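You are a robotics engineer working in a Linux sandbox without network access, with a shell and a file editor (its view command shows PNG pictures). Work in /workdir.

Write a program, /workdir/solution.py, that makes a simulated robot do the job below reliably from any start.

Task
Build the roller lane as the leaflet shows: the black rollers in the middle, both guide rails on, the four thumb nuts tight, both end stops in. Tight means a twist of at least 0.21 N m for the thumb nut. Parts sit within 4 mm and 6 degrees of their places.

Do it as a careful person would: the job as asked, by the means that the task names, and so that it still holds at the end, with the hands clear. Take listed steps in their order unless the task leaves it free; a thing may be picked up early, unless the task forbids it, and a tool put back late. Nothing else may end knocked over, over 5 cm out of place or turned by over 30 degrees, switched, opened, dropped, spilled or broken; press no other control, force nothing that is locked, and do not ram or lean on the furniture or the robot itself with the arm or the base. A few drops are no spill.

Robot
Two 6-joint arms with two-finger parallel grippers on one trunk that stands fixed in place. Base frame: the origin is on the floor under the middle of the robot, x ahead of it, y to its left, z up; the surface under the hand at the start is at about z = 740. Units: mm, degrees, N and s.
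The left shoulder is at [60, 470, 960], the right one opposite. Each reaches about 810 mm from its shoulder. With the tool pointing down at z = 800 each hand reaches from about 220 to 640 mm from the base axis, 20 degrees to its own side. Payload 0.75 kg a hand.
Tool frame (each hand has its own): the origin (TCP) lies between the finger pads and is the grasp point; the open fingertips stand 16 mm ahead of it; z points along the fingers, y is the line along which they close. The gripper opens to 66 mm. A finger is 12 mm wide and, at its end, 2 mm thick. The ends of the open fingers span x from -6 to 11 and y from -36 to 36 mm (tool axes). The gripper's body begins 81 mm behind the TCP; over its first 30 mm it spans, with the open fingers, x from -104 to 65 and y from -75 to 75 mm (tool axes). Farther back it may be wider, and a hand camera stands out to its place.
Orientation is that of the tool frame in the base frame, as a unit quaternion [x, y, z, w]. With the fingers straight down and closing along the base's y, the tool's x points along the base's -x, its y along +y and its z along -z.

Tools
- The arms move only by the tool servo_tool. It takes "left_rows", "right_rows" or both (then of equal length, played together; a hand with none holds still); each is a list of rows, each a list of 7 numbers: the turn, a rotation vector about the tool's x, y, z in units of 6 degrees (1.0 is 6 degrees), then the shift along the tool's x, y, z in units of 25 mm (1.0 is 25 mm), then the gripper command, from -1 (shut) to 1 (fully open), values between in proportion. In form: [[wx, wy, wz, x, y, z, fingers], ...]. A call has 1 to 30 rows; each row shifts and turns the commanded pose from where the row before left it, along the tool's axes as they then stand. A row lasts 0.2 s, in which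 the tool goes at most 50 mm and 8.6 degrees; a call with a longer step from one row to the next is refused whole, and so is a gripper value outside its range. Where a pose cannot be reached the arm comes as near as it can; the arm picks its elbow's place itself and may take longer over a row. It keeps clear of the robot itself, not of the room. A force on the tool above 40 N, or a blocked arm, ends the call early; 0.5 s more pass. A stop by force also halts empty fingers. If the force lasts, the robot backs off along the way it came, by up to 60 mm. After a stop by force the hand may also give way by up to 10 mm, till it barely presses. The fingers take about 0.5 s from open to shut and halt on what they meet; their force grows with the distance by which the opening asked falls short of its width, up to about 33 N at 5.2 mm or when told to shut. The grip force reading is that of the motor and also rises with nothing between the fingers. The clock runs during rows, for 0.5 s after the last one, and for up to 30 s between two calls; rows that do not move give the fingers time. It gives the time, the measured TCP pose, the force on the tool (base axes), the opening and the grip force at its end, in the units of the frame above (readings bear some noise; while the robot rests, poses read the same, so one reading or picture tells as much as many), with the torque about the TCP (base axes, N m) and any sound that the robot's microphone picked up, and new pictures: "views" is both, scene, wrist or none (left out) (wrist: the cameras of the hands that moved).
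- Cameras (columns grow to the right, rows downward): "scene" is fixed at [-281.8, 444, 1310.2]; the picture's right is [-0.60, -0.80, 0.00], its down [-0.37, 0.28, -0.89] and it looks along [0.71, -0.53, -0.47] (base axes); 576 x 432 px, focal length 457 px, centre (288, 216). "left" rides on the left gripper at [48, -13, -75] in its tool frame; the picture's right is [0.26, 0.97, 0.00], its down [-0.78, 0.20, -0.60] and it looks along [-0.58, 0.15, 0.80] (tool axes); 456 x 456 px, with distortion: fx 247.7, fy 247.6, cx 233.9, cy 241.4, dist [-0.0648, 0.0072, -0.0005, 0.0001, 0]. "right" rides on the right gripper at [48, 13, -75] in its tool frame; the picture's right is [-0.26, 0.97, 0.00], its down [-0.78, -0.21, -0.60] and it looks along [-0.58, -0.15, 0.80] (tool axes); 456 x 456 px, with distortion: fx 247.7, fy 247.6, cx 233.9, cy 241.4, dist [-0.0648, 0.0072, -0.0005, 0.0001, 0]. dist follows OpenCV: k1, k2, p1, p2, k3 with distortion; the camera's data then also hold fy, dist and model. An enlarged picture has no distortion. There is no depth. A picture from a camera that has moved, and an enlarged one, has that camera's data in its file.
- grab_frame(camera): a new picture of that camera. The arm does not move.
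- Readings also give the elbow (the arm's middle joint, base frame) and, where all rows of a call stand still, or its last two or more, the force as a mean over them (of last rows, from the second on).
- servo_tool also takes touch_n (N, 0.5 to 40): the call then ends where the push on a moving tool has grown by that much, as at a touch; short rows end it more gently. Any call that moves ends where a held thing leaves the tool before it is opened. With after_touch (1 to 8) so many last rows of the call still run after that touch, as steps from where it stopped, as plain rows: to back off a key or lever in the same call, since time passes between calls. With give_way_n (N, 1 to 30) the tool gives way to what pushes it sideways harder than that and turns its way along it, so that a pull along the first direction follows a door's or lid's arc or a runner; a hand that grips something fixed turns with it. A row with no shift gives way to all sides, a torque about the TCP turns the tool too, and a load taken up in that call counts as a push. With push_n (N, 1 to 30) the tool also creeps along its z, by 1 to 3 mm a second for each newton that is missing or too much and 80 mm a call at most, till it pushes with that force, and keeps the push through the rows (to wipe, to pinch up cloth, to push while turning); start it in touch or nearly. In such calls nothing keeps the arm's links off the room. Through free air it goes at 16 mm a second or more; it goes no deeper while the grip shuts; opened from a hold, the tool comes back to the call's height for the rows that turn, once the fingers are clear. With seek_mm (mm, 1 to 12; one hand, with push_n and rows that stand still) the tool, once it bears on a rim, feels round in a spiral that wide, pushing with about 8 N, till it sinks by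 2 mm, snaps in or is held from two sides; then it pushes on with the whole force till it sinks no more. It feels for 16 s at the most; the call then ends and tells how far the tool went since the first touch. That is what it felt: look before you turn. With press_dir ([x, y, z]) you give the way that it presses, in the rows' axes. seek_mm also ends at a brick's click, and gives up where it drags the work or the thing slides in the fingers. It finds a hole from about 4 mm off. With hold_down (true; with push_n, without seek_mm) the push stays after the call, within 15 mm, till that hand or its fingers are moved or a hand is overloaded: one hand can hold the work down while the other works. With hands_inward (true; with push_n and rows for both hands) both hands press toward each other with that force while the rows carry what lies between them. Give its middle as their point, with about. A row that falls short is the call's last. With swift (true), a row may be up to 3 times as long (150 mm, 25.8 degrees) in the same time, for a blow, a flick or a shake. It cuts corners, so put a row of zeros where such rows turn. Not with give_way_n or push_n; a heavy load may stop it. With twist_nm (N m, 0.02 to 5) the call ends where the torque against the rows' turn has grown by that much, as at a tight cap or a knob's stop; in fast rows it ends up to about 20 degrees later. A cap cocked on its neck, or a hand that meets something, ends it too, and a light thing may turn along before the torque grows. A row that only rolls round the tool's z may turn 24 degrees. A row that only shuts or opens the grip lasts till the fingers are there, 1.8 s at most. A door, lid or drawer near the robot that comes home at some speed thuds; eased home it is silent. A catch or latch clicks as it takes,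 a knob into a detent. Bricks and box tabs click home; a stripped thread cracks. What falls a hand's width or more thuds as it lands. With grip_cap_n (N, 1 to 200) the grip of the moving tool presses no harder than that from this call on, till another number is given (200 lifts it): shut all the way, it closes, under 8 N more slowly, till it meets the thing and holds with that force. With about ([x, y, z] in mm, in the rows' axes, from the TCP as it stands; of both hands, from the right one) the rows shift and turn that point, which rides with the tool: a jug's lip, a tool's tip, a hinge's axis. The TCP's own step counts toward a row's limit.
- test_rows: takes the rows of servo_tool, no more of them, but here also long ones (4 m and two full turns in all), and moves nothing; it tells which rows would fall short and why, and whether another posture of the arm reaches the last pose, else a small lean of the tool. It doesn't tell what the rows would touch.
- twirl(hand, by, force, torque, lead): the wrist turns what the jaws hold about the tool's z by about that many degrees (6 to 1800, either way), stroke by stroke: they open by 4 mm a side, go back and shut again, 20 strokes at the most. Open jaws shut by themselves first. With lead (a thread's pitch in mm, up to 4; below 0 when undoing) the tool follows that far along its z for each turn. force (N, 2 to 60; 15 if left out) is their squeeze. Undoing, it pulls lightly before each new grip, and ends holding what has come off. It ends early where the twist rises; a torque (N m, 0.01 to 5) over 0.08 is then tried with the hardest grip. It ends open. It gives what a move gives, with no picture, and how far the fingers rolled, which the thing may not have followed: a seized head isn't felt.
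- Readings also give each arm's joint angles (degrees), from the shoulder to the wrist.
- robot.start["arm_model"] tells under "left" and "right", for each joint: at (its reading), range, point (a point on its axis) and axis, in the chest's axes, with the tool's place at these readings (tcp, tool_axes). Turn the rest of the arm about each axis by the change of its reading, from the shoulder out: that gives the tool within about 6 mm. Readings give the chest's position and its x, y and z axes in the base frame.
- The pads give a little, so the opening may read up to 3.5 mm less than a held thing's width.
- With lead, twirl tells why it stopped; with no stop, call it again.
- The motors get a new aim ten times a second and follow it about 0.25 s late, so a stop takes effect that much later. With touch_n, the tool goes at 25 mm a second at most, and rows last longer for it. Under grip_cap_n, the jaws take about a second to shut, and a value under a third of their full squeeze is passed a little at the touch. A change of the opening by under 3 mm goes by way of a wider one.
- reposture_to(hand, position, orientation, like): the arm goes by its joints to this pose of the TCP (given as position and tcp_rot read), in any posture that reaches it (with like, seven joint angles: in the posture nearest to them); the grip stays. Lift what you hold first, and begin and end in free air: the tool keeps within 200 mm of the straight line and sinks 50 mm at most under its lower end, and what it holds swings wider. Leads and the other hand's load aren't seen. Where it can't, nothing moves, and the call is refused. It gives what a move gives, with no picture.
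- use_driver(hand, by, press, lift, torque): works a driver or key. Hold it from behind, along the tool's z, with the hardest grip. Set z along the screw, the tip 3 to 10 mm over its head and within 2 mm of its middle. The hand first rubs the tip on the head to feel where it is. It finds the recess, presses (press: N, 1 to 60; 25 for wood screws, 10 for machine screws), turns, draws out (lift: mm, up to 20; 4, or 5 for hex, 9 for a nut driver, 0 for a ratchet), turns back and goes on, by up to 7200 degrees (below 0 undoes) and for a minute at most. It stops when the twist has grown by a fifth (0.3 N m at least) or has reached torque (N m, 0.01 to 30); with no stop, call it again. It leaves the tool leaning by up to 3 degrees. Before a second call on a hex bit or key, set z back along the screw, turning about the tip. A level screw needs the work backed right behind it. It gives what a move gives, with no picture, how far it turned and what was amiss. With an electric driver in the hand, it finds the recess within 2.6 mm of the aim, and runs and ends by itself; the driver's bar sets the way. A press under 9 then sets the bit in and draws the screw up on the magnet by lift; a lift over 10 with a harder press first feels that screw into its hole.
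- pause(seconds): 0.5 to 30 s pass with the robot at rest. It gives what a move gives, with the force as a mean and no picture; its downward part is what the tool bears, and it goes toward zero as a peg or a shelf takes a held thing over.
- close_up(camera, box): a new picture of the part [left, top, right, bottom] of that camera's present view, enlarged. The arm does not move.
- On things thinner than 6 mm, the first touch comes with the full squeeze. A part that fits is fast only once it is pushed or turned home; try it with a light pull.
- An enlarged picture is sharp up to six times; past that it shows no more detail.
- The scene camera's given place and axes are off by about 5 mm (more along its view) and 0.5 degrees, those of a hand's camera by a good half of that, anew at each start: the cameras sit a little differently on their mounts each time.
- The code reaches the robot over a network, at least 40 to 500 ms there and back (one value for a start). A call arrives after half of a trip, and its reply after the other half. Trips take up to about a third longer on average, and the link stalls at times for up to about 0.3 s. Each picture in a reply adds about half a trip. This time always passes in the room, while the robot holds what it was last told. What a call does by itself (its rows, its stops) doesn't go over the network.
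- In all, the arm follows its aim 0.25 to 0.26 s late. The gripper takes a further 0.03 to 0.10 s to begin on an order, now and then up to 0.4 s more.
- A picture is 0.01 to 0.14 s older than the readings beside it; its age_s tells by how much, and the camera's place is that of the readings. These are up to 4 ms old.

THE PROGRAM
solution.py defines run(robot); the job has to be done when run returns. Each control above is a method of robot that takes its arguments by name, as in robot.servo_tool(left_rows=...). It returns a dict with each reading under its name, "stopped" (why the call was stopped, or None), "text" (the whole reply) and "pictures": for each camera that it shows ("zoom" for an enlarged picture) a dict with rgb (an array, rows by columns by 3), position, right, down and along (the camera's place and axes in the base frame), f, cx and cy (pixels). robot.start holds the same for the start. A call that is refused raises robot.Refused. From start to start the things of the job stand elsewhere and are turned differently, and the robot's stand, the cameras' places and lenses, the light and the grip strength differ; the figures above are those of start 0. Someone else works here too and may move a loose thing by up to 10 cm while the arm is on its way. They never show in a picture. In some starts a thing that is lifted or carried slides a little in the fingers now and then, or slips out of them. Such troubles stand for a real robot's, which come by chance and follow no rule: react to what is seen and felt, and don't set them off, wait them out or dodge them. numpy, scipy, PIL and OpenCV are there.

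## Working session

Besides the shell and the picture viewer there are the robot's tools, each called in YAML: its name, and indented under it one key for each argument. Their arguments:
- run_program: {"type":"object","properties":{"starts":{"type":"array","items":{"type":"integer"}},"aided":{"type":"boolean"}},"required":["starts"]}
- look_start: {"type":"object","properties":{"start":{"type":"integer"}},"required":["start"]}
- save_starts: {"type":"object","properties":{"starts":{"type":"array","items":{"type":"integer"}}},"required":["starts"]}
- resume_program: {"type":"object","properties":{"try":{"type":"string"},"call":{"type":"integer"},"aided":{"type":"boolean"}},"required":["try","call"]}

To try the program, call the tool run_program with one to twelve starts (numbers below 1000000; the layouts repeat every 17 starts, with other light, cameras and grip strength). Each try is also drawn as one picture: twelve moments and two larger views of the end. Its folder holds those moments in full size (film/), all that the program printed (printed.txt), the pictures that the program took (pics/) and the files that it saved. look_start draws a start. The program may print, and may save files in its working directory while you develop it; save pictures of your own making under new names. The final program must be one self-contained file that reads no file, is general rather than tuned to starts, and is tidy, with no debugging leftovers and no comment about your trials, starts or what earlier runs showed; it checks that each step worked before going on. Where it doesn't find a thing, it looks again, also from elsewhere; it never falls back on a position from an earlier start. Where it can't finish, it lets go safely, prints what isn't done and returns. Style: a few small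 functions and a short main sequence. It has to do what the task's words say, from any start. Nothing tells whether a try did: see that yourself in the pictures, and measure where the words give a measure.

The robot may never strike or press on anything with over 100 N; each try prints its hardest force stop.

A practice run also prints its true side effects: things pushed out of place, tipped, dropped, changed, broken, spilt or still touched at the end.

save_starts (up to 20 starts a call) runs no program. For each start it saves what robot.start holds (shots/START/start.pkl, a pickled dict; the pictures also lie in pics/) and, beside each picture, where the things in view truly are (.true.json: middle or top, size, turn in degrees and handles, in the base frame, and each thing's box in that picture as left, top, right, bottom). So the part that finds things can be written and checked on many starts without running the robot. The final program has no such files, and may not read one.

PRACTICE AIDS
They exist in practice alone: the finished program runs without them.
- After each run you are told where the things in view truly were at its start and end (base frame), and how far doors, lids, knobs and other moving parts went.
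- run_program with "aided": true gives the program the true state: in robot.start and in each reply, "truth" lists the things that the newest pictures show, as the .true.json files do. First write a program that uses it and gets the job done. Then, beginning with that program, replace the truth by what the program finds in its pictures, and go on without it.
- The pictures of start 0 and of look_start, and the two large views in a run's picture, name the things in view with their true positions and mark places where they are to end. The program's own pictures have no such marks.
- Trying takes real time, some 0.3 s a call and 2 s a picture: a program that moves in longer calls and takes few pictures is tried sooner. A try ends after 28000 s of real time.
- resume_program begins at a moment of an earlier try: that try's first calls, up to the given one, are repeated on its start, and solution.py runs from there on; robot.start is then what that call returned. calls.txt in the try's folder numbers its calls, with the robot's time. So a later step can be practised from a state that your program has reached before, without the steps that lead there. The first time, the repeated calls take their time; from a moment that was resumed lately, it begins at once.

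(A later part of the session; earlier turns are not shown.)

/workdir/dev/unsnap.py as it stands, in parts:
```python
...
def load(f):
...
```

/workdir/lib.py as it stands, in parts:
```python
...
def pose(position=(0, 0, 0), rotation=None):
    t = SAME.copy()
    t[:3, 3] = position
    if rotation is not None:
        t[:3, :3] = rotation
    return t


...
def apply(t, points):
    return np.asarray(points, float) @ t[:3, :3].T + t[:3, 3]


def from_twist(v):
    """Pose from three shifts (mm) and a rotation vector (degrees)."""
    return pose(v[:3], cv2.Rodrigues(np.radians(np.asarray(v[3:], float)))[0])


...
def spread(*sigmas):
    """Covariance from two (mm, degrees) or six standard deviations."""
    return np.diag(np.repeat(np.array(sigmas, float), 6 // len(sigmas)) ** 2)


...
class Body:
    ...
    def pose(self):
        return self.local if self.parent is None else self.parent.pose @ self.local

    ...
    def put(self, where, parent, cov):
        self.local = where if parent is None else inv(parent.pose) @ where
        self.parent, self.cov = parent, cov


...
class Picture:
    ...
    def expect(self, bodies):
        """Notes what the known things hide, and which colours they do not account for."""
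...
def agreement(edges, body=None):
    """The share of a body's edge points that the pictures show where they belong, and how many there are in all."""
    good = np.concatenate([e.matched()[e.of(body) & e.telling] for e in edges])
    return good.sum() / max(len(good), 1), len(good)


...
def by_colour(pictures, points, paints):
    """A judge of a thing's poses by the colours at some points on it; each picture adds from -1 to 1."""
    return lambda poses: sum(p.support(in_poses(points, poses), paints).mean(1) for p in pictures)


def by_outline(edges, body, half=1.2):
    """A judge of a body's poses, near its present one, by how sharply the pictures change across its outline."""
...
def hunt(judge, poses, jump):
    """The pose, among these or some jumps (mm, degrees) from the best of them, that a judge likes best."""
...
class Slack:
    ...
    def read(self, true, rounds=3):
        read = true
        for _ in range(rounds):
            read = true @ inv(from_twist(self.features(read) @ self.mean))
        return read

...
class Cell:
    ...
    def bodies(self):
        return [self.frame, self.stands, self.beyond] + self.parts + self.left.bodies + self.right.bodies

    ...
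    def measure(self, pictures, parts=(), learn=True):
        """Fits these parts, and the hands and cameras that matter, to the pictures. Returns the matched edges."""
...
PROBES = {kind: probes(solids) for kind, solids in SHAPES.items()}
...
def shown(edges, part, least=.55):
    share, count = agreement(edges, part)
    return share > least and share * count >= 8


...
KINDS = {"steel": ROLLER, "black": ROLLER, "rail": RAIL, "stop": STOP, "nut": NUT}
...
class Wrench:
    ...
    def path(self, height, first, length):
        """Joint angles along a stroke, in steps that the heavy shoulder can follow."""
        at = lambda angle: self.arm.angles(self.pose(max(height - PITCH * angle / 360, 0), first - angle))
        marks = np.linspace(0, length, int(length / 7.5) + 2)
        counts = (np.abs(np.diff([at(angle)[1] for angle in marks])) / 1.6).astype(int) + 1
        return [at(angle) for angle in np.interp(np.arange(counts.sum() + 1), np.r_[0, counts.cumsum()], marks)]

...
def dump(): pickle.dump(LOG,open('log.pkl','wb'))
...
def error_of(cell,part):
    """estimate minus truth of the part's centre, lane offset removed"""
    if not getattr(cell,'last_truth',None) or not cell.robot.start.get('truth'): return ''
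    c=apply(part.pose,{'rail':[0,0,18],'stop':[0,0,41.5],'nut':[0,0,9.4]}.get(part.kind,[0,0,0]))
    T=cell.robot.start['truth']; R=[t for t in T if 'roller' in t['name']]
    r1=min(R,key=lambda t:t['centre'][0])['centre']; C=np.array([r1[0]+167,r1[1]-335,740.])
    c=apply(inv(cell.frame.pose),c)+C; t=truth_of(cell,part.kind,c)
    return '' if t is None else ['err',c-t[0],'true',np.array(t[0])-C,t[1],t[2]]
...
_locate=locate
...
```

```bash
cd /workdir; sed -n 505,592p runs/046_start613/trace.txt | grep -v "down " | cut -c1-230; ls runs/046_start613/ov_10[2-5]*; cat ov.py; grep -B8 -A6 TROUBLE runs/046_start627/trace.txt | cut -c1-300
```

```text
   stroke h -0.1 len 44 op 26.7 twist 0.51 lag -0.3 [ 0.4   0.14 -1.21]
   halts 0.00 [0.22 0.17 0.40 0.47 0.36 0.19]
   stroke h -0.1 len 44 op 26.8 twist 0.47 lag -0.5 [ 0.43 -0.2  -0.71]
locate nut [ 0.14 -0.11 -0.19  0.08  0.1  -0.  ] [[0.82 99] [0.72 79]]
HEIGHT -0.19 [err [ 0.15 -0.12  0.21] true [-90. 150.  73.] 176.00 0]
MOVE right stop [ 604.29 -430.09  745.  ] -> hand [-162.29   89.99   99.  ] cost 2.25 grip -33.86 36.00 tilt 0.00 call 947
travel left 21 0.00 [ 0.21  0.31 -0.06 -0.25  0.03  0.24]
travel right 19 0.00 [ 0.04 -0.06  0.22 -0.24 -0.13  0.07]
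sight stop [-0.04 -0.24 -0.02 -0.05  0.04 -0.05] [0.86 73] [err [ 0.21 -0.01  0.48] true [   7. -340.   46.] 0.00 0]
sight stop [-0.23 -0.18  0.1  -0.09 -0.14 -0.  ] [0.93 88] [err [ 0.32 -0.34  0.58] true [   7. -340.   46.] 0.00 0]
gripped stop [ 0.36  0.18  0.18  0.17 -0.1  -0.21] 3.00
travel right 30 0.00 [ 0.05 -0.43  0.28 -0.41 -0.25  0.13]
MOVE left stop [435.79  -1.12 841.5 ] -> left end stop [  0.  190.   12.5] cost 0.25 grip 35.00 -15.00 tilt 0.00 call 962
travel left 19 0.00 [ 0.09  0.1  -0.6   0.06  0.63 -0.01]
locate stop [ 0.67  0.32 -1.2   0.24 -0.1  -0.09] [[1.00 96] [0.94 135] [0.97 94]]
locate stop [-0.34 -0.48  0.33 -0.02  0.08 -0.19] [[0.97 121] [0.93 111] [0.97 96]]
gripped stop [-1.13 -0.37  1.6   0.2   0.27  0.43] 2.90
travel right 18 0.00 [-0.13 -0.32  0.1  -0.12 -0.34 -0.35]
travel left 55 0.00 [ 0.1  -0.01  0.62  0.01 -0.42 -0.14]
travel right 19 0.00 [-0.06  0.57 -0.89 -0.1   0.64  0.1 ]
locate stop [-0.6  -0.05  1.18 -0.15  0.41  0.04] [[0.97 90] [0.92 243] [0.92 157]]
in hand [err [0.14 0.94 0.73] true [ -1. 191. 111.] 90.00 0]
locate stop [-1.31  0.28  1.16 -0.4  -0.03  0.11] [[0.76 120] [0.69 210] [0.95 154]]
PLACED left end stop [1.46 0.16 0.40] [err [0.33 0.44 1.16] true [  1. 189.  54.] 90.00 0]
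MOVE right stop [ 660.29 -430.09  745.  ] -> right end stop [   0.  -190.    12.5] cost 2.79 grip -0.17 15.00 tilt 0.00 call 1022
travel left 31 0.00 [-0.05 -0.43  0.49  0.1  -0.14  0.04]
travel right 18 0.00 [-0.08 -0.46  0.81 -0.04 -0.74 -0.18]
sight stop [ 0.05 -0.64 -0.   -0.23  0.08  0.01] [0.96 79] [err [0.47 0.11 0.5 ] true [  63. -340.   46.] 0.00 0]
sight stop [ 0.07  0.22  0.02  0.06 -0.03 -0.08] [0.92 90] [err [0.29 0.16 0.52] true [  63. -340.   46.] 0.00 0]
gripped stop [-0.15  0.53  0.44 -0.3  -0.02  0.2 ] 3.30
travel right 26 0.00 [ 0.08 -0.24  0.22 -0.12 -0.28  0.17]
travel left 22 0.00 [-0.08 -0.53  0.68  0.37 -0.1  -0.04]
locate stop [-0.79  1.58 -6.74  0.86  0.62 -0.12] [[0.49 93] [0.15 82] [0.17 156]]
   lengthwise [[stop -8]]
  hunted [-14.74   1.94  -1.65  -3.71  21.26  -0.76] [[0.91 129] [0.01 79] [0.05 151]]
  hunted [ 21.59  -2.05  -4.42  -6.42 -22.49   0.34] [[0.34 134] [0.07 76] [0.06 156]]
   lengthwise [[stop -24]]
  hunted [-31.43  -6.55 -30.77  -3.7   56.88  -8.71] [[0.23 93] [0.00 59] [0.02 90]]
TROUBLE the stop is not seen in the fingers call 1042
MOVE right stop [ 596.49 -279.76  814.  ] -> right end stop [   0.  -190.    12.5] cost 0.00 grip 0.26 15.04 tilt 0.00 call 1042
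travel left 22 0.00 [-0.12 -0.04  0.26  0.03 -0.21  0.05]
travel right 3 0.00 [ 0.02 -0.01  0.24 -0.04 -0.18 -0.01]
travel left 26 0.00 [-0.14  0.13 -0.68  0.58  0.68 -0.65]
locate stop [-0.25  1.65 -5.9  -1.53 -0.47 -0.09] [[1.00 90] [0.15 147] [0.17 144]]
   lengthwise [[stop 5]]
  hunted [-10.95  -1.3  -13.38  -2.75  11.7   -1.81] [[0.51 89] [0.10 147] [0.08 143]]
  hunted [-25.27  -2.7    0.39  -4.34  35.37  -4.62] [[0.67 57] [0.11 102] [0.02 129]]
  hunted [  0.14  -1.36 -19.3  -12.82   8.47 -21.07] [[0.01 93] [0.14 141] [0.17 133]]
TROUBLE the stop is not seen in the fingers call 1053
MOVE right stop [ 597.67 -280.26  815.35] -> right end stop [   0.  -190.    12.5] cost 0.24 grip 0.51 15.06 tilt 0.00 call 1053
travel left 26 0.00 [ 0.02  0.33 -0.17  0.12 -0.13 -0.05]
travel right 3 0.00 [-0.06 -0.12 -0.15 -0.    0.06 -0.13]
travel left 26 0.00 [ 0.03 -0.29  0.3  -0.03  0.33  0.28]
locate stop [-0.57  1.48 -4.39 -1.77 -0.06 -0.13] [[1.00 90] [0.15 142] [0.18 136]]
  hunted [-17.83   1.56  -3.71  -2.88  15.67  -0.74] [[0.87 87] [0.08 122] [0.04 136]]
   lengthwise [[stop 7]]
  hunted [-12.72  -3.11 -13.91  -4.64  14.26  -6.23] [[0.05 95] [0.12 139] [0.06 139]]
   lengthwise [[stop 20]]
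  hunted [-14.18  -1.03 -13.8    1.62  26.41 -10.99] [[0.21 86] [0.05 96] [0.02 127]]
TROUBLE the stop is not seen in the fingers call 1062
MOVE right stop [ 598.41 -280.    817.14] -> right end stop [   0.  -190.    12.5] cost 0.62 grip 0.65 15.06 tilt 0.00 call 1062
runs/046_start613/ov_1022_0.jpg
runs/046_start613/ov_1022_1.jpg
runs/046_start613/ov_1022_2.jpg
runs/046_start613/ov_1028_0.jpg
runs/046_start613/ov_1030_0.jpg
runs/046_start613/ov_1042_0.jpg
runs/046_start613/ov_1042_1.jpg
runs/046_start613/ov_1042_2.jpg
runs/046_start613/ov_1053_0.jpg
runs/046_start613/ov_1053_1.jpg
runs/046_start613/ov_1053_2.jpg
import sys,glob; from mont import mont
d=sys.argv[1]; mont('/tmp/m.png',[f for k in sys.argv[4:] for f in sorted(glob.glob(f'runs/{d}/ov_{int(k):04d}_*.jpg'))],int(sys.argv[2]),float(sys.argv[3]))
locate rail [ 0.19  1.39 -0.51 -0.01 -0.12 -0.15] [[0.99 108] [0.83 126] [0.65 127]]
PLACED far guide rail [1.78 -1.51 0.12] [err [ 0.39 -0.15 -0.51] true [91.  0. 78.] -90.00 0]
MOVE left rail [223.86  46.38 740.51] -> near guide rail [-90.   0.  60.] cost 1.56 grip 2.50 0.00 tilt 0.00 call 274
travel right 21 0.00 [ 0.3  -0.31  0.1  -0.1  -0.09  0.23]
travel left 18 0.00 [-0.08 -0.1   0.21  0.27 -0.25 -0.47]
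sight rail [ 0.31  0.23  0.39  0.02 -0.03  0.08] [1.00 155] [err [0.1  0.72 0.9 ] true [-224.   53.   18.] 90.00 0]
   REACH 282 servo_tool [left hand out of reach, approached as far as the arm can: row 5 (row 5: the arm would meet the robot's body; short by 4.0 mm and 0.0 degrees)]
   TEXT 282 [left hand out of reach, approached as far as the arm can: row 5 (row 5: the arm would meet the robot's body; short by 4.0 mm and 0.0 degrees)]
TROUBLE the left hand was stopped call 284
MOVE left rail [224.1   46.07 740.9 ] -> near guide rail [-90.   0.  60.] cost 1.68 grip 2.50 0.00 tilt 0.00 call 284
travel left 4 0.00 [-0.06 -0.   -0.12  0.17 -0.11  0.01]
sight rail [ 0.18  0.2  -0.41  0.02  0.08  0.01] [1.00 156] [err [0.29 0.52 0.48] true [-224.   53.   18.] 90.00 0]
sight rail [ 0.26 -0.02 -0.14  0.03  0.02  0.03] [1.00 170] [err [0.25 0.26 0.34] true [-224.   53.   18.] 90.00 0]
gripped rail [-0.5  -0.89 -1.5  -0.16 -0.5  -0.23] 5.70
travel left 13 0.00 [ 0.03  0.04 -0.36 -0.2   0.11  0.05]
```

```bash
cd /workdir; cat src/c_vision.py
```

```text
# ---------------------------------------------------------------- seeing

PIXEL_MIDDLE, EDGE_NOISE, SHAPE_NOISE = .5, 1.0, .35
# How far from the axis of a lens, in focal lengths, its model is trusted.
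FIELD = 1.15
# Colours relative to the table top.
PAINTS = {"table": (1, 1, 1), "black": (.2, .2, .2), "hand": (.2, .2, .2), "cap": (.42, .42, .44),
          "grey": (.62, .62, .65), "steel": (.75, .75, .75), "mirror": (.7, .7, .7), "blue": (.25, .42, .85),
          "red": (.85, .2, .2), "yellow": (1.05, .82, .15), "brass": (.65, .48, .08), "bore": (.2, .03, .03)}
PAINT_NAMES = list(PAINTS)
PAINT_RGB = np.array(list(PAINTS.values()), float)


def paint_ids(*names):
    return [PAINT_NAMES.index(n) for n in names]


def likeness(rgb):
    """How much white-balanced pixels look like each paint, from 0 to 1."""
    r, g, b = np.moveaxis(rgb, -1, 0)
    most, mean = np.maximum(rgb.max(-1), .12), rgb.mean(-1)
    ramp = lambda value, none, full: np.clip((value - none) / (full - none), 0, 1)
    like = {"blue": ramp((b - r) / most, .15, .35), "red": ramp((r - g - np.abs(g - b)) / most, .1, .25),
            "yellow": ramp(np.minimum(g - b, 2 * (g - .55 * r)) / most, .15, .35)}
    plain, dark = 1 - sum(like.values()).clip(0, 1), ramp(most, .7, .5)
    like.update(table=plain * ramp(mean, .3, .5), grey=plain * ramp(mean, 1.05, .9), cap=plain * ramp(mean, .85, .65),
                steel=np.ones_like(plain), mirror=np.ones_like(plain), brass=like["yellow"], black=dark, hand=dark,
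                bore=np.maximum(dark, like["red"]))
    return np.stack([like[name] for name in PAINT_NAMES])


class Picture:
    """One picture and the camera body that took it."""

    def __init__(self, data, camera):
        self.camera, self.f = camera, data["f"]
        self.scale = np.array([data["f"], data.get("fy", data["f"])])
        self.centre = np.array([data["cx"], data["cy"]]) - PIXEL_MIDDLE
        self.dist = np.array(data.get("dist", np.zeros(5)), float)
        self.size = np.array(data["rgb"].shape[1::-1])
        self.raw = data["rgb"].astype(np.float32)
        self.rgb = None

    def project(self, points):
        """Pixels and depths of points."""
        p = apply(inv(self.camera.pose), points)
        xy = np.clip(p[..., :2] / np.maximum(p[..., 2:], 1e-3), -1.6, 1.6)
        k1, k2, p1, p2, k3 = self.dist
        r2 = (xy ** 2).sum(-1, keepdims=True)
        xy = xy * (1 + r2 * (k1 + r2 * (k2 + r2 * k3)) + 2 * xy @ [[p2], [p1]]) + r2 * [p2, p1]
        return xy * self.scale + self.centre, p[..., 2]

    def rays(self, pixels):
        xy = (np.asarray(pixels, float).reshape(-1, 1, 2) - self.centre) / self.scale
        xy = cv2.undistortPoints(xy, np.eye(3), self.dist).reshape(-1, 2)
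        return unit(np.c_[xy, np.ones(len(xy))]) @ self.camera.pose[:3, :3].T

    def inside(self, pixels, margin=0):
        return ((pixels > margin) & (pixels < self.size - 1 - margin)).all(-1)

    def sample(self, pixels, image=None):
        pixels = np.asarray(pixels, np.float32)
        image = self.rgb if image is None else image
        return cv2.remap(image, pixels[..., 0], pixels[..., 1], cv2.INTER_LINEAR, borderMode=cv2.BORDER_REPLICATE)

    def balance(self, bodies):
        """Scales the colours so that the table top is white."""
        grid = np.mgrid[4:self.size[0]:12, 4:self.size[1]:12].reshape(2, -1).T
        seen = self.raw[grid[:, 1], grid[:, 0]]
        paint = cast(bodies, self.camera.position, self.rays(grid))[1]
        plain = (np.ptp(seen, axis=1) < .3 * seen.max(1)) & (seen.max(1) > 70)
        table = plain & (paint == 0)
        chosen = seen[table if table.sum() > 30 else plain if plain.sum() > 30 else ...]
        self.rgb = self.raw / np.maximum(np.median(chosen, axis=0), 40)

    def expect(self, bodies):
        """Notes what the known things hide, and which colours they do not account for."""
        bodies = [b for b in bodies if b is not self.camera.parent]
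        if self.rgb is None:
            self.balance(bodies)
        grid = np.mgrid[1:self.size[1] + 2:3, 1:self.size[0] + 2:3]
        distance, paint, _ = cast(bodies, self.camera.position, self.rays(grid[::-1].reshape(2, -1).T))
        full = lambda a: a.reshape(grid.shape[1:]).repeat(3, 0).repeat(3, 1)[:self.size[1], :self.size[0]]
        self.distance, paint = full(distance), full(paint)
        self.vote = 2 * likeness(self.rgb) - 1
        for number in np.unique(paint[paint > 0]):
            self.vote[number][cv2.dilate(np.uint8(paint == number), np.ones((5, 5))) > 0] *= 0
        borders = cv2.morphologyEx(np.uint8(paint), cv2.MORPH_GRADIENT, np.ones((5, 5)))
        self.plain = np.isin(paint, paint_ids("table", "black")) & (borders == 0)

    def support(self, points, paints, votes=None):
        """For points that should have these paints: 1 if they are seen so, -1 if not, 0 if hidden."""
        pixels, depth = self.project(points)
        column, row = np.moveaxis(pixels.round().clip(0, self.size - 1).astype(int), -1, 0)
        free = self.distance[row, column] > np.linalg.norm(points - self.camera.position, axis=-1) - 6
        votes = self.vote if votes is None else votes
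        return votes[paints, row, column] * (free & self.inside(pixels) & (depth > 15))


def cast(bodies, eye, rays):
    """Distance, paint and body number of what each ray meets first."""
    distance = np.full(len(rays), np.inf)
    paint, owner = np.zeros(len(rays), int), np.full(len(rays), -1)
    for number, body in enumerate(bodies):
        t = body.pose
        local_eye, local_rays = apply(inv(t), eye), rays @ t[:3, :3]
        for solid in body.solids:
            to = solid.middle - local_eye
            reach = to @ to - solid.radius ** 2
            near = np.flatnonzero(local_rays @ to > (np.sqrt(reach) if reach > 0 else -np.inf))
            if len(near):
                d = solid.hit(local_eye, local_rays[near])
                nearer = d < distance[near]
                near = near[nearer]
                distance[near], paint[near], owner[near] = d[nearer], PAINT_NAMES.index(solid.paint), number
    return distance, paint, owner


def vague(inner, outer):
    """Which pairs of paints give an edge whose sign of contrast is not known."""
    shiny, dark = paint_ids("steel", "mirror"), paint_ids("black", "hand", "cap", "blue", "red", "yellow")
    return (np.isin(inner, shiny) & ~np.isin(outer, dark)) | (np.isin(outer, shiny) & ~np.isin(inner, dark))


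def contrast(inner, outer):
    """The way the colour changes across edges. Beside a coloured part, where shadows lie, brightness counts less."""
    change = np.where(vague(inner, outer)[:, None], 1, PAINT_RGB[outer] - PAINT_RGB[inner])
    tinted = (np.ptp(change, axis=1) > .3) & np.isin(outer, paint_ids("table"))
    return unit(change - .7 * change.mean(1, keepdims=True) * tinted[:, None])


def usable(inner, outer):
    """Which pairs of paints give an edge that is worth looking for."""
    clear = (np.linalg.norm(PAINT_RGB[inner] - PAINT_RGB[outer], axis=1) > .3) & ~vague(inner, outer)
    return (clear | np.isin(inner, paint_ids("mirror"))) & (outer != PAINT_NAMES.index("hand"))


def outlines(eye, bodies, wanted):
    """The edges that can bound some of the bodies as seen from an eye, with the body number and the paint of each."""
    ends, owner, paint = [np.zeros((0, 2, 3))], [], []
    for number, body in enumerate(bodies):
        if body in wanted:
            t = body.pose
            local_eye = apply(inv(t), eye)
            for solid in body.solids:
                if solid.sharp:
                    ends.append(apply(t, solid.outline(local_eye)))
                    owner += [number] * len(ends[-1])
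                    paint += [PAINT_NAMES.index(solid.paint)] * len(ends[-1])
    return np.concatenate(ends), np.array(owner, int), np.array(paint, int)


def beads(picture, ends, step):
    """Points some pixels apart along edges: their places, the direction across them, their depths and their edges."""
    along = ends[:, 1] - ends[:, 0]
    pixels, depth = picture.project(ends)
    aside = ((pixels < 0).all(1) | (pixels > picture.size).all(1)).any(1) & (depth > 15).all(1)
    counts = np.ceil(np.linalg.norm(along, axis=1) * picture.f / 200 + 1e-6).astype(int).clip(1, 600) * ~aside
    edge = np.repeat(np.arange(len(ends)), counts)
    share = (np.arange(len(edge)) - np.repeat(np.cumsum(counts) - counts, counts) + .5) / counts[edge]
    points = ends[edge, 0] + along[edge] * share[:, None]
    pixels, depth = picture.project(points)
    side = cross(unit(points - picture.camera.position), along[edge] / counts[edge, None])
    length = np.linalg.norm(side, axis=1) * picture.f / np.maximum(depth, 1)
    length *= (depth > 15) & picture.inside(pixels, 3) & (np.hypot(*((pixels - picture.centre) / picture.f).T) < FIELD)
    keep = np.diff(np.floor(np.cumsum(length) / step), prepend=0) > 0
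    return points[keep], unit(side[keep]), depth[keep], edge[keep]


class Edges:
    """Points along the visible outlines of some bodies in a picture."""

    def __init__(self, picture, bodies, wanted, step=4.0, clear=2.5):
        self.picture, self.bodies = picture, bodies
        eye = picture.camera.position
        ends, owner, paint = outlines(eye, bodies, wanted)
        points, side, depth, edge = beads(picture, ends, step)
        owner, paint = owner[edge], paint[edge]
        offsets = np.array([-clear, -.3, .3, clear])[:, None, None] * side * (depth / picture.f)[:, None]
        distance, met, who = (a.reshape(4, -1) for a in cast(bodies, eye, unit(points + offsets - eye).reshape(-1, 3)))
        own = (met == paint) & (who == owner)
        flip = own[2] & ~own[1]
        side[flip] *= -1
        met[:, flip], own[:, flip], distance[:, flip] = met[::-1, flip], own[::-1, flip], distance[::-1, flip]
        far = np.linalg.norm(points - eye, axis=1)
        keep = own[0] & own[1] & (met[2] == met[3]) & (distance[2] > far - 3) & usable(paint, met[2])
        self.owner, self.inner, self.outer = owner[keep], paint[keep], met[2, keep]
        self.local, self.local_side = points[keep], side[keep]
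        self.telling = ~np.isin([self.inner, self.outer], paint_ids("brass")).any(0)
        for number in np.unique(self.owner):
            mine, back = self.owner == number, inv(bodies[number].pose)
            self.local[mine] = apply(back, self.local[mine])
            self.local_side[mine] = self.local_side[mine] @ back[:3, :3].T
        self.locate()
        self.first = self.pixels

    def fresh(self):
        """Whether the points have moved so little that they still lie on the visible outlines."""
        return np.abs(self.pixels - self.first).max(initial=0) < 2

    def locate(self):
        """Where the points now lie, in space and in the picture."""
        self.points, self.side = self.local.copy(), self.local_side.copy()
        for number in np.unique(self.owner):
            mine, t = self.owner == number, self.bodies[number].pose
            self.points[mine], self.side[mine] = apply(t, self.local[mine]), self.local_side[mine] @ t[:3, :3].T
        self.pixels = self.picture.project(self.points)[0]
        along = cross(self.side, unit(self.points - self.picture.camera.position))
        tangent = unit(self.picture.project(self.points + .1 * along)[0] - self.pixels)
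        outward = (self.picture.project(self.points + .1 * self.side)[0] - self.pixels) / .1
        self.normal = tangent[:, ::-1] * [1, -1]
        rate = (outward * self.normal).sum(1)
        self.normal *= np.sign(rate)[:, None]
        self.rate = np.abs(rate)
        self.noise = np.maximum(EDGE_NOISE, SHAPE_NOISE * self.rate)

    def strength(self, pixels, offsets, which=...):
        """How much the picture looks like each edge at these distances across it from some pixels."""
        normal, inner, outer = self.normal[which], self.inner[which], self.outer[which]
        line = pixels[:, None] + np.arange(offsets[0] - 2.5, offsets[-1] + 2.6, .5)[:, None] * normal[:, None]
        sideways = (normal[:, ::-1] * [1, -1])[:, None]
        rgb = sum(self.picture.sample(line + k * sideways) for k in (-1, 0, 1)) / 3
        level = (rgb * contrast(inner, outer)[:, None]).sum(2)
        slope = (level[:, 7:-3] + level[:, 6:-4] - level[:, 4:-6] - level[:, 3:-7]) / 2
        slope = np.where(vague(inner, outer)[:, None], 1.5 * np.abs(slope), slope)
        like, rows = likeness(rgb), np.arange(len(rgb))
        fitting = like[inner, rows, :-10] * (.3 + .7 * like[outer, rows, 10:])
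        return slope, fitting * self.picture.inside(line[:, 5:-5], 1)

    def match(self, reach):
        """Finds each edge in the picture, up to reach pixels away."""
        self.found, self.quality = self.pixels, np.zeros(len(self.pixels))
        if not len(self.pixels):
            return
        reach = np.broadcast_to(reach, len(self.pixels))
        widest = np.ceil(reach.max()) + 1
        offsets = np.arange(-widest, widest + .1, .5)
        slope, fitting = self.strength(self.pixels, offsets)
        peak = np.zeros_like(slope, bool)
        peak[:, 1:-1] = (slope[:, 1:-1] >= slope[:, :-2]) & (slope[:, 1:-1] > slope[:, 2:])
        score = np.sqrt(slope.clip(0, .5)) * fitting * peak * (1 - .5 * (offsets / reach[:, None]) ** 2).clip(0)
        rows, best = np.arange(len(slope)), score.argmax(1).clip(1, len(offsets) - 2)
        a, b, c = (slope[rows, best + k] for k in (-1, 0, 1))
        exact = offsets[best] + .25 * ((a - c) / np.minimum(a - 2 * b + c, -1e-6)).clip(-1, 1)
        self.found = self.pixels + exact[:, None] * self.normal
        self.quality = np.clip((b - .04) / .12, 0, 1) * fitting[rows, best] * (score[rows, best] > 0)

    def of(self, body):
        """Which of the points belong to a body; for None, all."""
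        return np.array([body is None or b is body for b in self.bodies])[self.owner]

    def error(self):
        return ((self.found - self.pixels) * self.normal).sum(1)

    def matched(self):
        return (self.quality > .3) & (np.abs(self.error()) < 1.2 * self.noise)

    def jacobian(self, free):
        """Pixels that each point moves outward for a small twist of each free body."""
        columns = []
        for body in free:
            t = body.pose
            sign = np.array([b.rides_on(body) for b in self.bodies], float) - self.picture.camera.rides_on(body)
            side = self.side @ t[:3, :3] * (self.rate * sign[self.owner])[:, None]
            columns += [side, np.radians(cross(apply(inv(t), self.points), side))]
        return np.hstack(columns)


def agreement(edges, body=None):
    """The share of a body's edge points that the pictures show where they belong, and how many there are in all."""
    good = np.concatenate([e.matched()[e.of(body) & e.telling] for e in edges])
    return good.sum() / max(len(good), 1), len(good)


def adjust(edges, free, priors, firmness, width):
    """Moves the free bodies a step toward the matched edges, heeding those within a share of their reach."""
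    normal = firmness.copy()
    pull = firmness @ np.concatenate([to_twist(inv(b.local) @ p) for b, p in zip(free, priors)])
    for e in edges:
        j, error = e.jacobian(free), e.error()
        scale = np.maximum(e.reach * width, .6 * e.noise)
        weight = e.quality / (1 + (error / scale) ** 2) ** 2 / np.maximum(scale, e.noise) ** 2
        normal += j.T @ (j * weight[:, None])
        pull += j.T @ (error * weight)
    cov = np.linalg.inv(normal)
    for body, twist in zip(free, (cov @ pull).reshape(-1, 6)):
        body.local = body.local @ from_twist(twist)
    for e in edges:
        e.locate()
    return cov


def fit(pictures, bodies, wanted, free, rounds=6, widest=14.0, priors=None):
    """Moves the free bodies till the outlines of the wanted ones match the pictures."""
    priors = priors or [b.local.copy() for b in free]
    prior_cov = block_diag(*(body.cov for body in free))
    sights = [[b for b in bodies if b is not p.camera.parent] for p in pictures]
    for picture, sight in zip(pictures, sights):
        if picture.rgb is None:
            picture.balance(sight)
    edges, firmness = [None] * len(pictures), np.linalg.inv(prior_cov)
    for k in range(rounds):
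        limit = widest * (2.5 / widest) ** (k / max(rounds - 2, 1))
        edges = [e if e and e.fresh() else Edges(p, sight, wanted) for e, p, sight in zip(edges, pictures, sights)]
        for e in edges:
            j = e.jacobian(free)
            doubt = np.sqrt(((j @ prior_cov) * j).sum(1))
            e.reach = np.maximum(np.minimum(2 + 2.5 * doubt, limit), 2.5 * e.noise)
            e.match(e.reach)
        for width in .5 * .6 ** np.arange(4):
            cov = adjust(edges, free, priors, firmness, width)
    return edges, [cov[6 * k:6 * k + 6, 6 * k:6 * k + 6] for k in range(len(free))]


def probes(solids, each=3.0):
    """Points just inside the telling solids of a shape, and their paints."""
    dice, points, paints = np.random.default_rng(0), [], []
    for solid in solids:
        if solid.sharp and solid.paint not in ("steel", "mirror", "brass", "bore"):
            n = int(each * solid.radius ** .5) + 1
            a, b = solid.corners[dice.integers(len(solid.corners), size=(2, n))] - solid.middle
            inset = (1 - 4 / np.ptp(solid.corners, axis=0)).clip(.3)
            points += list(solid.middle + inset * (a + (b - a) * dice.uniform(-.1, 1.1, (n, 1)).clip(0, 1)))
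            paints += paint_ids(solid.paint) * n
    return np.array(points), np.array(paints)


def in_poses(points, poses):
    return points @ np.swapaxes(poses[:, :3, :3], 1, 2) + poses[:, None, :3, 3]


def by_colour(pictures, points, paints):
    """A judge of a thing's poses by the colours at some points on it; each picture adds from -1 to 1."""
    return lambda poses: sum(p.support(in_poses(points, poses), paints).mean(1) for p in pictures)


def by_outline(edges, body, half=1.2):
    """A judge of a body's poses, near its present one, by how sharply the pictures change across its outline."""
    def judge(poses):
        total = np.zeros(len(poses))
        for e in (e for e in edges if e.of(body).any()):
            mine, grey = e.of(body), e.picture.rgb.mean(2)
            pixels = e.picture.project(in_poses(e.local[mine], poses))[0]
            across = e.normal[mine] * np.maximum(half * e.rate[mine, None], 1.5)
            steps = np.abs(np.diff([e.picture.sample(pixels + k * across, grey) for k in (-3, -1, 1, 3)], axis=0))
            total += (steps[1] - np.minimum(steps[0], steps[2])).clip(0, .12).sum(1)
        return total
    return judge


def stray_edges(picture, paint, blur):
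    """For eight directions, how near each pixel is to an edge in a paint that nothing known accounts for."""
    if paint in paint_ids("black", "cap"):
        image, unknown = np.sqrt(picture.rgb.mean(2)), picture.plain
    else:
        image, unknown = likeness(picture.rgb)[paint] / 8, picture.vote[paint] != 0
    dx, dy = (np.int16(1000 * cv2.Sobel(cv2.GaussianBlur(image, (0, 0), 1), -1, *order)) for order in ((1, 0), (0, 1)))
    edges, heading = (cv2.Canny(dx, dy, 50, 90, L2gradient=True) > 0) & unknown, np.arctan2(dx, -dy.astype(float))
    askew = [np.abs(np.sin(heading - k * np.pi / 8)) > .3 for k in range(8)]
    apart = [cv2.distanceTransform(np.uint8(~edges | wrong), cv2.DIST_L2, 3) for wrong in askew]
    near = (1 - np.array(apart) / blur).clip(0)
    return near - near.mean(0)


def by_contour(pictures, kind, paint, blur):
    """A judge of a part's poses by the stray edges along its contour; each picture adds up to 1."""
    sides = [side for line in CONTOURS[kind] for side in zip(np.array(line), np.array(line[1:]))]
    dashes = [a + (b - a) * np.c_[[s, s + .02]] for a, b in sides
              for n in [int(np.linalg.norm(b - a) / 28) + 1] for s in (np.arange(n) + .5) / n]
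    maps = [stray_edges(p, paint, blur) for p in pictures]

    def judge(poses):
        total, poses = 0, poses.copy()
        for picture, near in zip(pictures, maps):
            if kind in ("steel", "black"):
                poses[:, :3, 1] = unit(cross(picture.camera.position - poses[:, :3, 3], poses[:, :3, 0]))
                poses[:, :3, 2] = cross(poses[:, :3, 0], poses[:, :3, 1])
            starts, ends = (in_poses(points, poses) for points in np.swapaxes(dashes, 0, 1))
            along = picture.project(ends)[0] - picture.project(starts)[0]
            heading = (np.arctan2(along[..., 1], along[..., 0]) * 8 / np.pi).round().astype(int) % 8
            total += picture.support(starts, heading, near).mean(1)
        return total
    return judge


def lengthwise(edges, body, reach=30):
    """How far a long body must slide along itself for its ends to lie where the pictures show them."""
    shifts = np.arange(-reach, reach + 1)
    poses, total = body.pose @ np.array([pose(s * X) for s in shifts]), np.zeros(len(shifts))
    for e in edges:
        ends = np.flatnonzero(e.of(body) & (np.abs(e.local_side[:, 0]) > .3))[:400]
        if len(ends):
            pixels = e.picture.project(in_poses(e.local[ends], poses))[0].reshape(-1, 2)
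            slope, fitting = e.strength(pixels, np.array([-1, 1]), np.tile(ends, len(shifts)))
            total += (np.clip((slope - .04) / .12, 0, 1) * fitting).max(1).reshape(len(shifts), -1).sum(1)
    return shifts[total.argmax()] * (total.max() > 1.2 * total[np.abs(shifts) < 3].max() + 2)


def hunt(judge, poses, jump):
    """The pose, among these or some jumps (mm, degrees) from the best of them, that a judge likes best."""
    dice, poses = np.random.default_rng(0), np.array(poses)
    for scale in (1, 1, .7, .5, .3, .2, .1):
        best = poses[np.argsort(-judge(poses), kind="stable")[:8]]
        jumps = dice.normal(size=(400, 6)) * jump * scale
        poses = np.concatenate([best, best[np.arange(400) % len(best)] @ [from_twist(v) for v in jumps]])
    return poses[judge(poses).argmax()]
```

```bash
cd /workdir; python3 ov.py 046_start613 3 1.1 1042 1053; cat dev/unsnap.py; python3 - <<'E'
import sys; sys.path.insert(0,'/workdir/dev')
from unsnap import *
for n in (1042,1053,1071,1118):
    cell,pics,part,d=load('runs/046_start613/snap_%04d_locate.pkl'%n)
    print(n,S.error_of(cell,part),[t for t in d['truth'] if 'stop' in t['name']][:2])
E
```

```text
import sys,pickle,os; os.environ['OMP_NUM_THREADS']='1'; sys.path.insert(0,'/workdir')
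import numpy as np,cv2,lib as S
S.trace=S.show=S.snap=lambda *a,**k:None
class Stub:
    start=pickle.load(open('/workdir/shots/0/start.pkl','rb'))
def kind_of(t):
    n=t['name']; return 'steel' if 'steel' in n else 'black' if 'rubber' in n else 'rail' if 'guide' in n else 'stop' if 'stop' in n else 'nut' if 'nut' in n else None
def origin(d):
    r1=min((t for t in d['start_truth'] if 'roller' in t['name']),key=lambda t:t['centre'][0])['centre']; return np.array([r1[0]+167,r1[1]-335,740.])
def junk_kind(f,d,l):
    T=[t for t in d['truth'] if kind_of(t)]; t=min(T,key=lambda t:np.linalg.norm(t['centre']-origin(d)-l[:3,3]))
    return kind_of(t) if np.linalg.norm(t['centre']-origin(d)-l[:3,3])<60 else 'nut'
def load(f):
    d=pickle.load(open(f,'rb')); st=d['state']; r=Stub(); r.start=dict(Stub.start,truth=d['start_truth']); cell=S.Cell(r); cell.last_truth=d['truth']
    cell.frame.local=st['frame']; cell.scene_camera.local,cell.scene_camera.cov=st['scene']
    par={'frame':cell.frame,'left':cell.left.tool,'right':cell.right.tool,None:None}
    for k,l,p,c in st['parts']:
        if k=='junk': k=junk_kind(f,d,l)
        cell.parts.append(S.Body(S.SHAPES[k],l,par[p],c,k))
    for a in cell.arms:
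        s=st['arms'][a.name]; a.tool.local,a.tool.cov,a.camera.local,a.opening,a.q,a.read=s['tool'],s['cov'],s['camera'],s['opening'],s['q'],s['read']
        a.slack.mean,a.slack.cov,a.slack.at=s['mean'],s['scov'],s['read']; a.held=None if s['held'] is None else cell.parts[s['held']]; a.target=a.aim=a.q; a.width=a.opening
        for side,fg in zip((-1,1),a.fingers): fg.local=S.pose([0,side*a.opening/2,0])
        a.limbs.solids=[S.Solid(*e,'hand',sharp=False) for e in S.limb_ends(a.shoulder,a.q)]
    cell.built={s:cell.parts[st['built'][s.name]] for s in S.SEATS if s.name in st['built']}
    cams={'scene':cell.scene_camera,'left':cell.left.camera,'right':cell.right.camera}
    pics=[S.Picture(dict(p,rgb=cv2.imdecode(p['png'],1)),cams[p['who']]) for p in d['pics']]
    return cell,pics,(None if d['part'] is None else cell.parts[d['part']]),d
1042 ['err', array([ 0.14, -0.62, 25.5 ]), 'true', array([  -1., -189.,   90.]), -90.0, 1] [{'name': 'end stop', 'centre': [596.0, 139.0, 794.0], 'size': [4.0, 178.0, 83.0], 'yaw': 90.0, 'tilt': 0, 'foot_top_z': [753.0, 836.0]}, {'name': 'end stop', 'centre': [594.0, -239.0, 830.0], 'size': [4.0, 178.0, 83.0], 'yaw': -90.0, 'tilt': 1, 'foot_top_z': [788.0, 873.0]}]
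1053 ['err', array([ 0.32, -0.14, 24.85]), 'true', array([   0., -190.,   92.]), -90.0, 0] [{'name': 'end stop', 'centre': [596.0, 139.0, 794.0], 'size': [4.0, 178.0, 83.0], 'yaw': 90.0, 'tilt': 0, 'foot_top_z': [753.0, 836.0]}, {'name': 'end stop', 'centre': [595.0, -240.0, 832.0], 'size': [4.0, 178.0, 83.0], 'yaw': -90.0, 'tilt': 0, 'foot_top_z': [790.0, 873.0]}]
1071 ['err', array([ 0.35, -0.29, 24.93]), 'true', array([   1., -190.,   95.]), -90.0, 1] [{'name': 'end stop', 'centre': [596.0, 139.0, 794.0], 'size': [4.0, 178.0, 83.0], 'yaw': 90.0, 'tilt': 0, 'foot_top_z': [753.0, 836.0]}, {'name': 'end stop', 'centre': [596.0, -240.0, 835.0], 'size': [4.0, 178.0, 83.0], 'yaw': -90.0, 'tilt': 1, 'foot_top_z': [792.0, 877.0]}]
1118 ['err', array([ 0.03, -0.55, 23.91]), 'true', array([   6., -340.,   53.]), 0.0, 0] [{'name': 'end stop', 'centre': [596.0, 139.0, 794.0], 'size': [4.0, 178.0, 83.0], 'yaw': 90.0, 'tilt': 0, 'foot_top_z': [753.0, 836.0]}, {'name': 'end stop', 'centre': [601.0, -390.0, 793.0], 'size': [4.0, 178.0, 83.0], 'yaw': 0.0, 'tilt': 0, 'foot_top_z': [751.0, 834.0]}]
```

View /tmp/m.png

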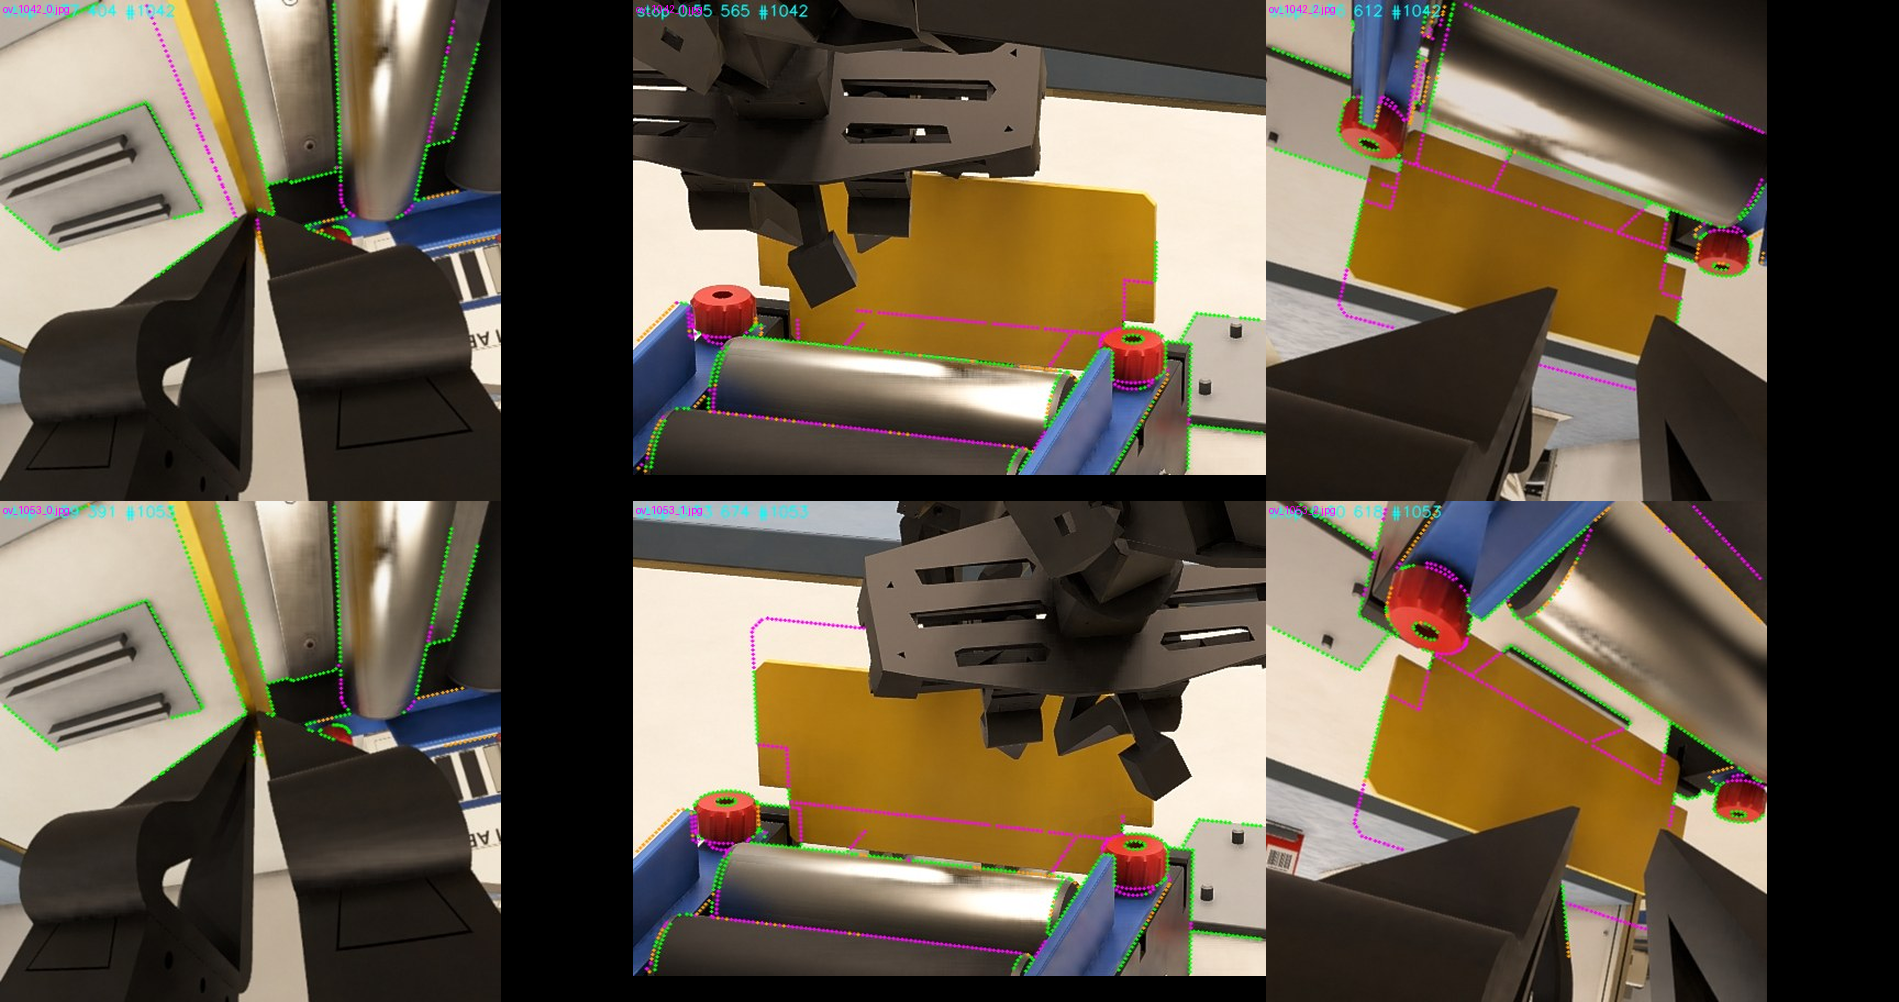

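```bash
cd /workdir; cat > dev/t_slid.py <<'E'
# how often does locate find a part that slid in the fingers?  t_slid.py variant kinds count
import sys,glob,time; sys.path.insert(0,'/workdir/dev')
from unsnap import *
variant,kinds,count=sys.argv[1],sys.argv[2].split(','),int(sys.argv[3])
base=S._locate
if variant!='lib':
    exec(open('/workdir/dev/v_%s.py'%variant).read(),S.__dict__); test=S.locate
else: test=base
if not os.path.exists('/tmp/inhand.pkl'):
    L={}
    for f in sorted(glob.glob('/workdir/runs/04[36]_*/snap_*_locate.pkl')):
        d=pickle.load(open(f,'rb'))
        if d['part'] is not None and d['state']['parts'][d['part']][2] in('left','right'): L.setdefault(d['state']['parts'][d['part']][0],[]).append(f)
    pickle.dump(L,open('/tmp/inhand.pkl','wb'))
L=pickle.load(open('/tmp/inhand.pkl','rb'))
for kind in kinds:
    rng=np.random.default_rng(1); res=[]; t0=time.time()
    for f in rng.permutation(L[kind])[:count]:
        u=rng.uniform(-1,1,3)
        cell,pics,part,d=load(f); base(cell,pics,part,d['doubt']); ref,local=part.pose,part.local
        cell,pics,part,d=load(f); big={'nut':(5,6,30),'rail':(20,12,15),'stop':(20,24,25)}.get(kind,(25,12,25))
        v=np.array([u[0]*big[0],0,-abs(u[1])*big[1],0,u[2]*big[2]*(rng.random()<.6),0])
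        part.local=S.pose(S.PAD)@S.from_twist(v)@S.pose(-S.PAD)@local
        ok=test(cell,pics,part,d['doubt']); P=S.KINDS[kind].points
        e=np.linalg.norm(S.apply(part.pose,P)-S.apply(ref,P),axis=1).max()
        r='lost' if not ok else 'good' if e<2.5 else 'WRONG'; res.append(r)
        if r!='good' and len(sys.argv)>4: print('  ',r,f[14:],v[[0,2,4]].round(),round(e,1))
    print(variant,kind,{r:res.count(r) for r in('good','lost','WRONG')},'%.1f s each'%((time.time()-t0)/len(res)),flush=True)
E
python3 dev/t_slid.py lib stop 1; (python3 dev/t_slid.py lib stop,rail 40 & python3 dev/t_slid.py lib nut,black,steel 30; wait)
```

```text
lib stop {'good': 0, 'lost': 0, 'WRONG': 1} 0.7 s each
lib nut {'good': 28, 'lost': 1, 'WRONG': 1} 0.9 s each
lib black {'good': 25, 'lost': 2, 'WRONG': 3} 1.8 s each
lib stop {'good': 27, 'lost': 6, 'WRONG': 7} 2.2 s each
lib steel {'good': 29, 'lost': 0, 'WRONG': 1} 1.9 s each
lib rail {'good': 39, 'lost': 0, 'WRONG': 1} 1.4 s each
```

```bash
cd /workdir; cat > dev/v_a.py <<'E'
def locate(cell, pictures, part, doubt):
    believed, part.cov = part.pose, spread(*doubt)
    edges = cell.measure(pictures, [part])
    if shown(edges, part, .7):
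        return True
    pictures = [e.picture for e in edges if e is edges[0] or agreement([e])[0] > .25]
    edges = cell.measure(pictures, [part], learn=False)
    results = [(agreement(edges, part)[0] * shown(edges, part, .42), part.pose)]
    for picture in pictures:
        picture.expect([b for b in cell.bodies() if b is not part])
    judges = [by_outline(edges, part)] + [by_colour(pictures, *PROBES[part.kind])] * (part.kind != "steel")
    for judge in judges:
      for scale in (1, 2, 4):
        part.put(hunt(judge, [believed], scale * np.array(doubt)), part.parent, part.cov)
        edges = cell.measure(pictures, [part], learn=False)
        results.append((agreement(edges, part)[0] * shown(edges, part, .42), part.pose))
    share, where = max(results, key=lambda r: r[0])
    global LAST; LAST=np.array([r[0] for r in results])
    part.put(where if share else believed, part.parent, part.cov)
    return share > 0
E
sed -i "s/print('  ',r,f\[14:\],v\[\[0,2,4\]\].round(),round(e,1))/print('  ',r,f[14:],v[[0,2,4]].round(),round(e,1),S.to_twist(S.inv(ref)@part.pose).round(),getattr(S,'LAST',''))/; s/        ok=test/        S.LAST=''; ok=test/" dev/t_slid.py; (python3 dev/t_slid.py a stop,rail 40 v > /tmp/a.txt & python3 dev/t_slid.py a nut,black,steel 30 v > /tmp/b.txt; wait); cat /tmp/a.txt /tmp/b.txt
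```

```text
   WRONG 046_start612/snap_0904_locate.pkl [ -1. -19.  -4.] 6.9 [-1.  0.  6.  0.  1. -0.] 
   WRONG 046_start623/snap_0845_locate.pkl [-15.  -6.  -0.] 4.6 [-1.  0.  3.  0.  1.  0.] 
   WRONG 046_start613/snap_1089_locate.pkl [-12. -10.  -9.] 26.4 [ -2.   0. -25.  -0.   1.   0.] [0.   0.   0.85 0.85 0.   0.   0.  ]
   lost 046_start613/snap_1062_locate.pkl [  3. -23.   0.] 22.9 [-9.  0. 21.  0.  0.  0.] [0. 0. 0. 0. 0. 0. 0.]
   WRONG 046_start613/snap_1099_locate.pkl [-15.  -0.  14.] 26.7 [ -2.   0. -25.  -3.   1.  -0.] [0.   0.   0.84 0.   0.   0.   0.  ]
   WRONG 046_start613/snap_1080_locate.pkl [ -4. -10.  17.] 26.2 [ -1.   0. -25.  -0.   1.   0.] [0.   0.   0.   0.86 0.   0.   0.  ]
   WRONG 046_start613/snap_1053_locate.pkl [  0. -23.  -0.] 24.8 [  0.   0. -25.   0.  -0.   0.] [0.   0.   0.   0.87 0.   0.   0.  ]
   WRONG 046_start613/snap_1108_locate.pkl [ -9. -12.  -3.] 26.9 [ -2.   0. -25.  -0.   2.   0.] [0.   0.   0.   0.88 0.   0.   0.  ]
a stop {'good': 32, 'lost': 1, 'WRONG': 7} 3.1 s each
   WRONG 043_start521/snap_0285_locate.pkl [-12.  -5.  -6.] 5.1 [ 2.  0.  1. -1. -1.  0.] 
a rail {'good': 39, 'lost': 0, 'WRONG': 1} 1.9 s each
   WRONG 046_start627/snap_0051_locate.pkl [ 0. -4. 28.] 2.6 [-2. -0.  1. -3.  2.  4.] [0.   0.75 0.8  0.81 0.   0.   0.  ]
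a nut {'good': 29, 'lost': 0, 'WRONG': 1} 1.2 s each
a black {'good': 30, 'lost': 0, 'WRONG': 0} 2.8 s each
   WRONG 046_start614/snap_0052_locate.pkl [-13.  -6. -21.] 5.6 [-0.  0.  3. -1. -2. -0.] [0.  0.  0.5 0. ]
a steel {'good': 29, 'lost': 0, 'WRONG': 1} 2.1 s each
```

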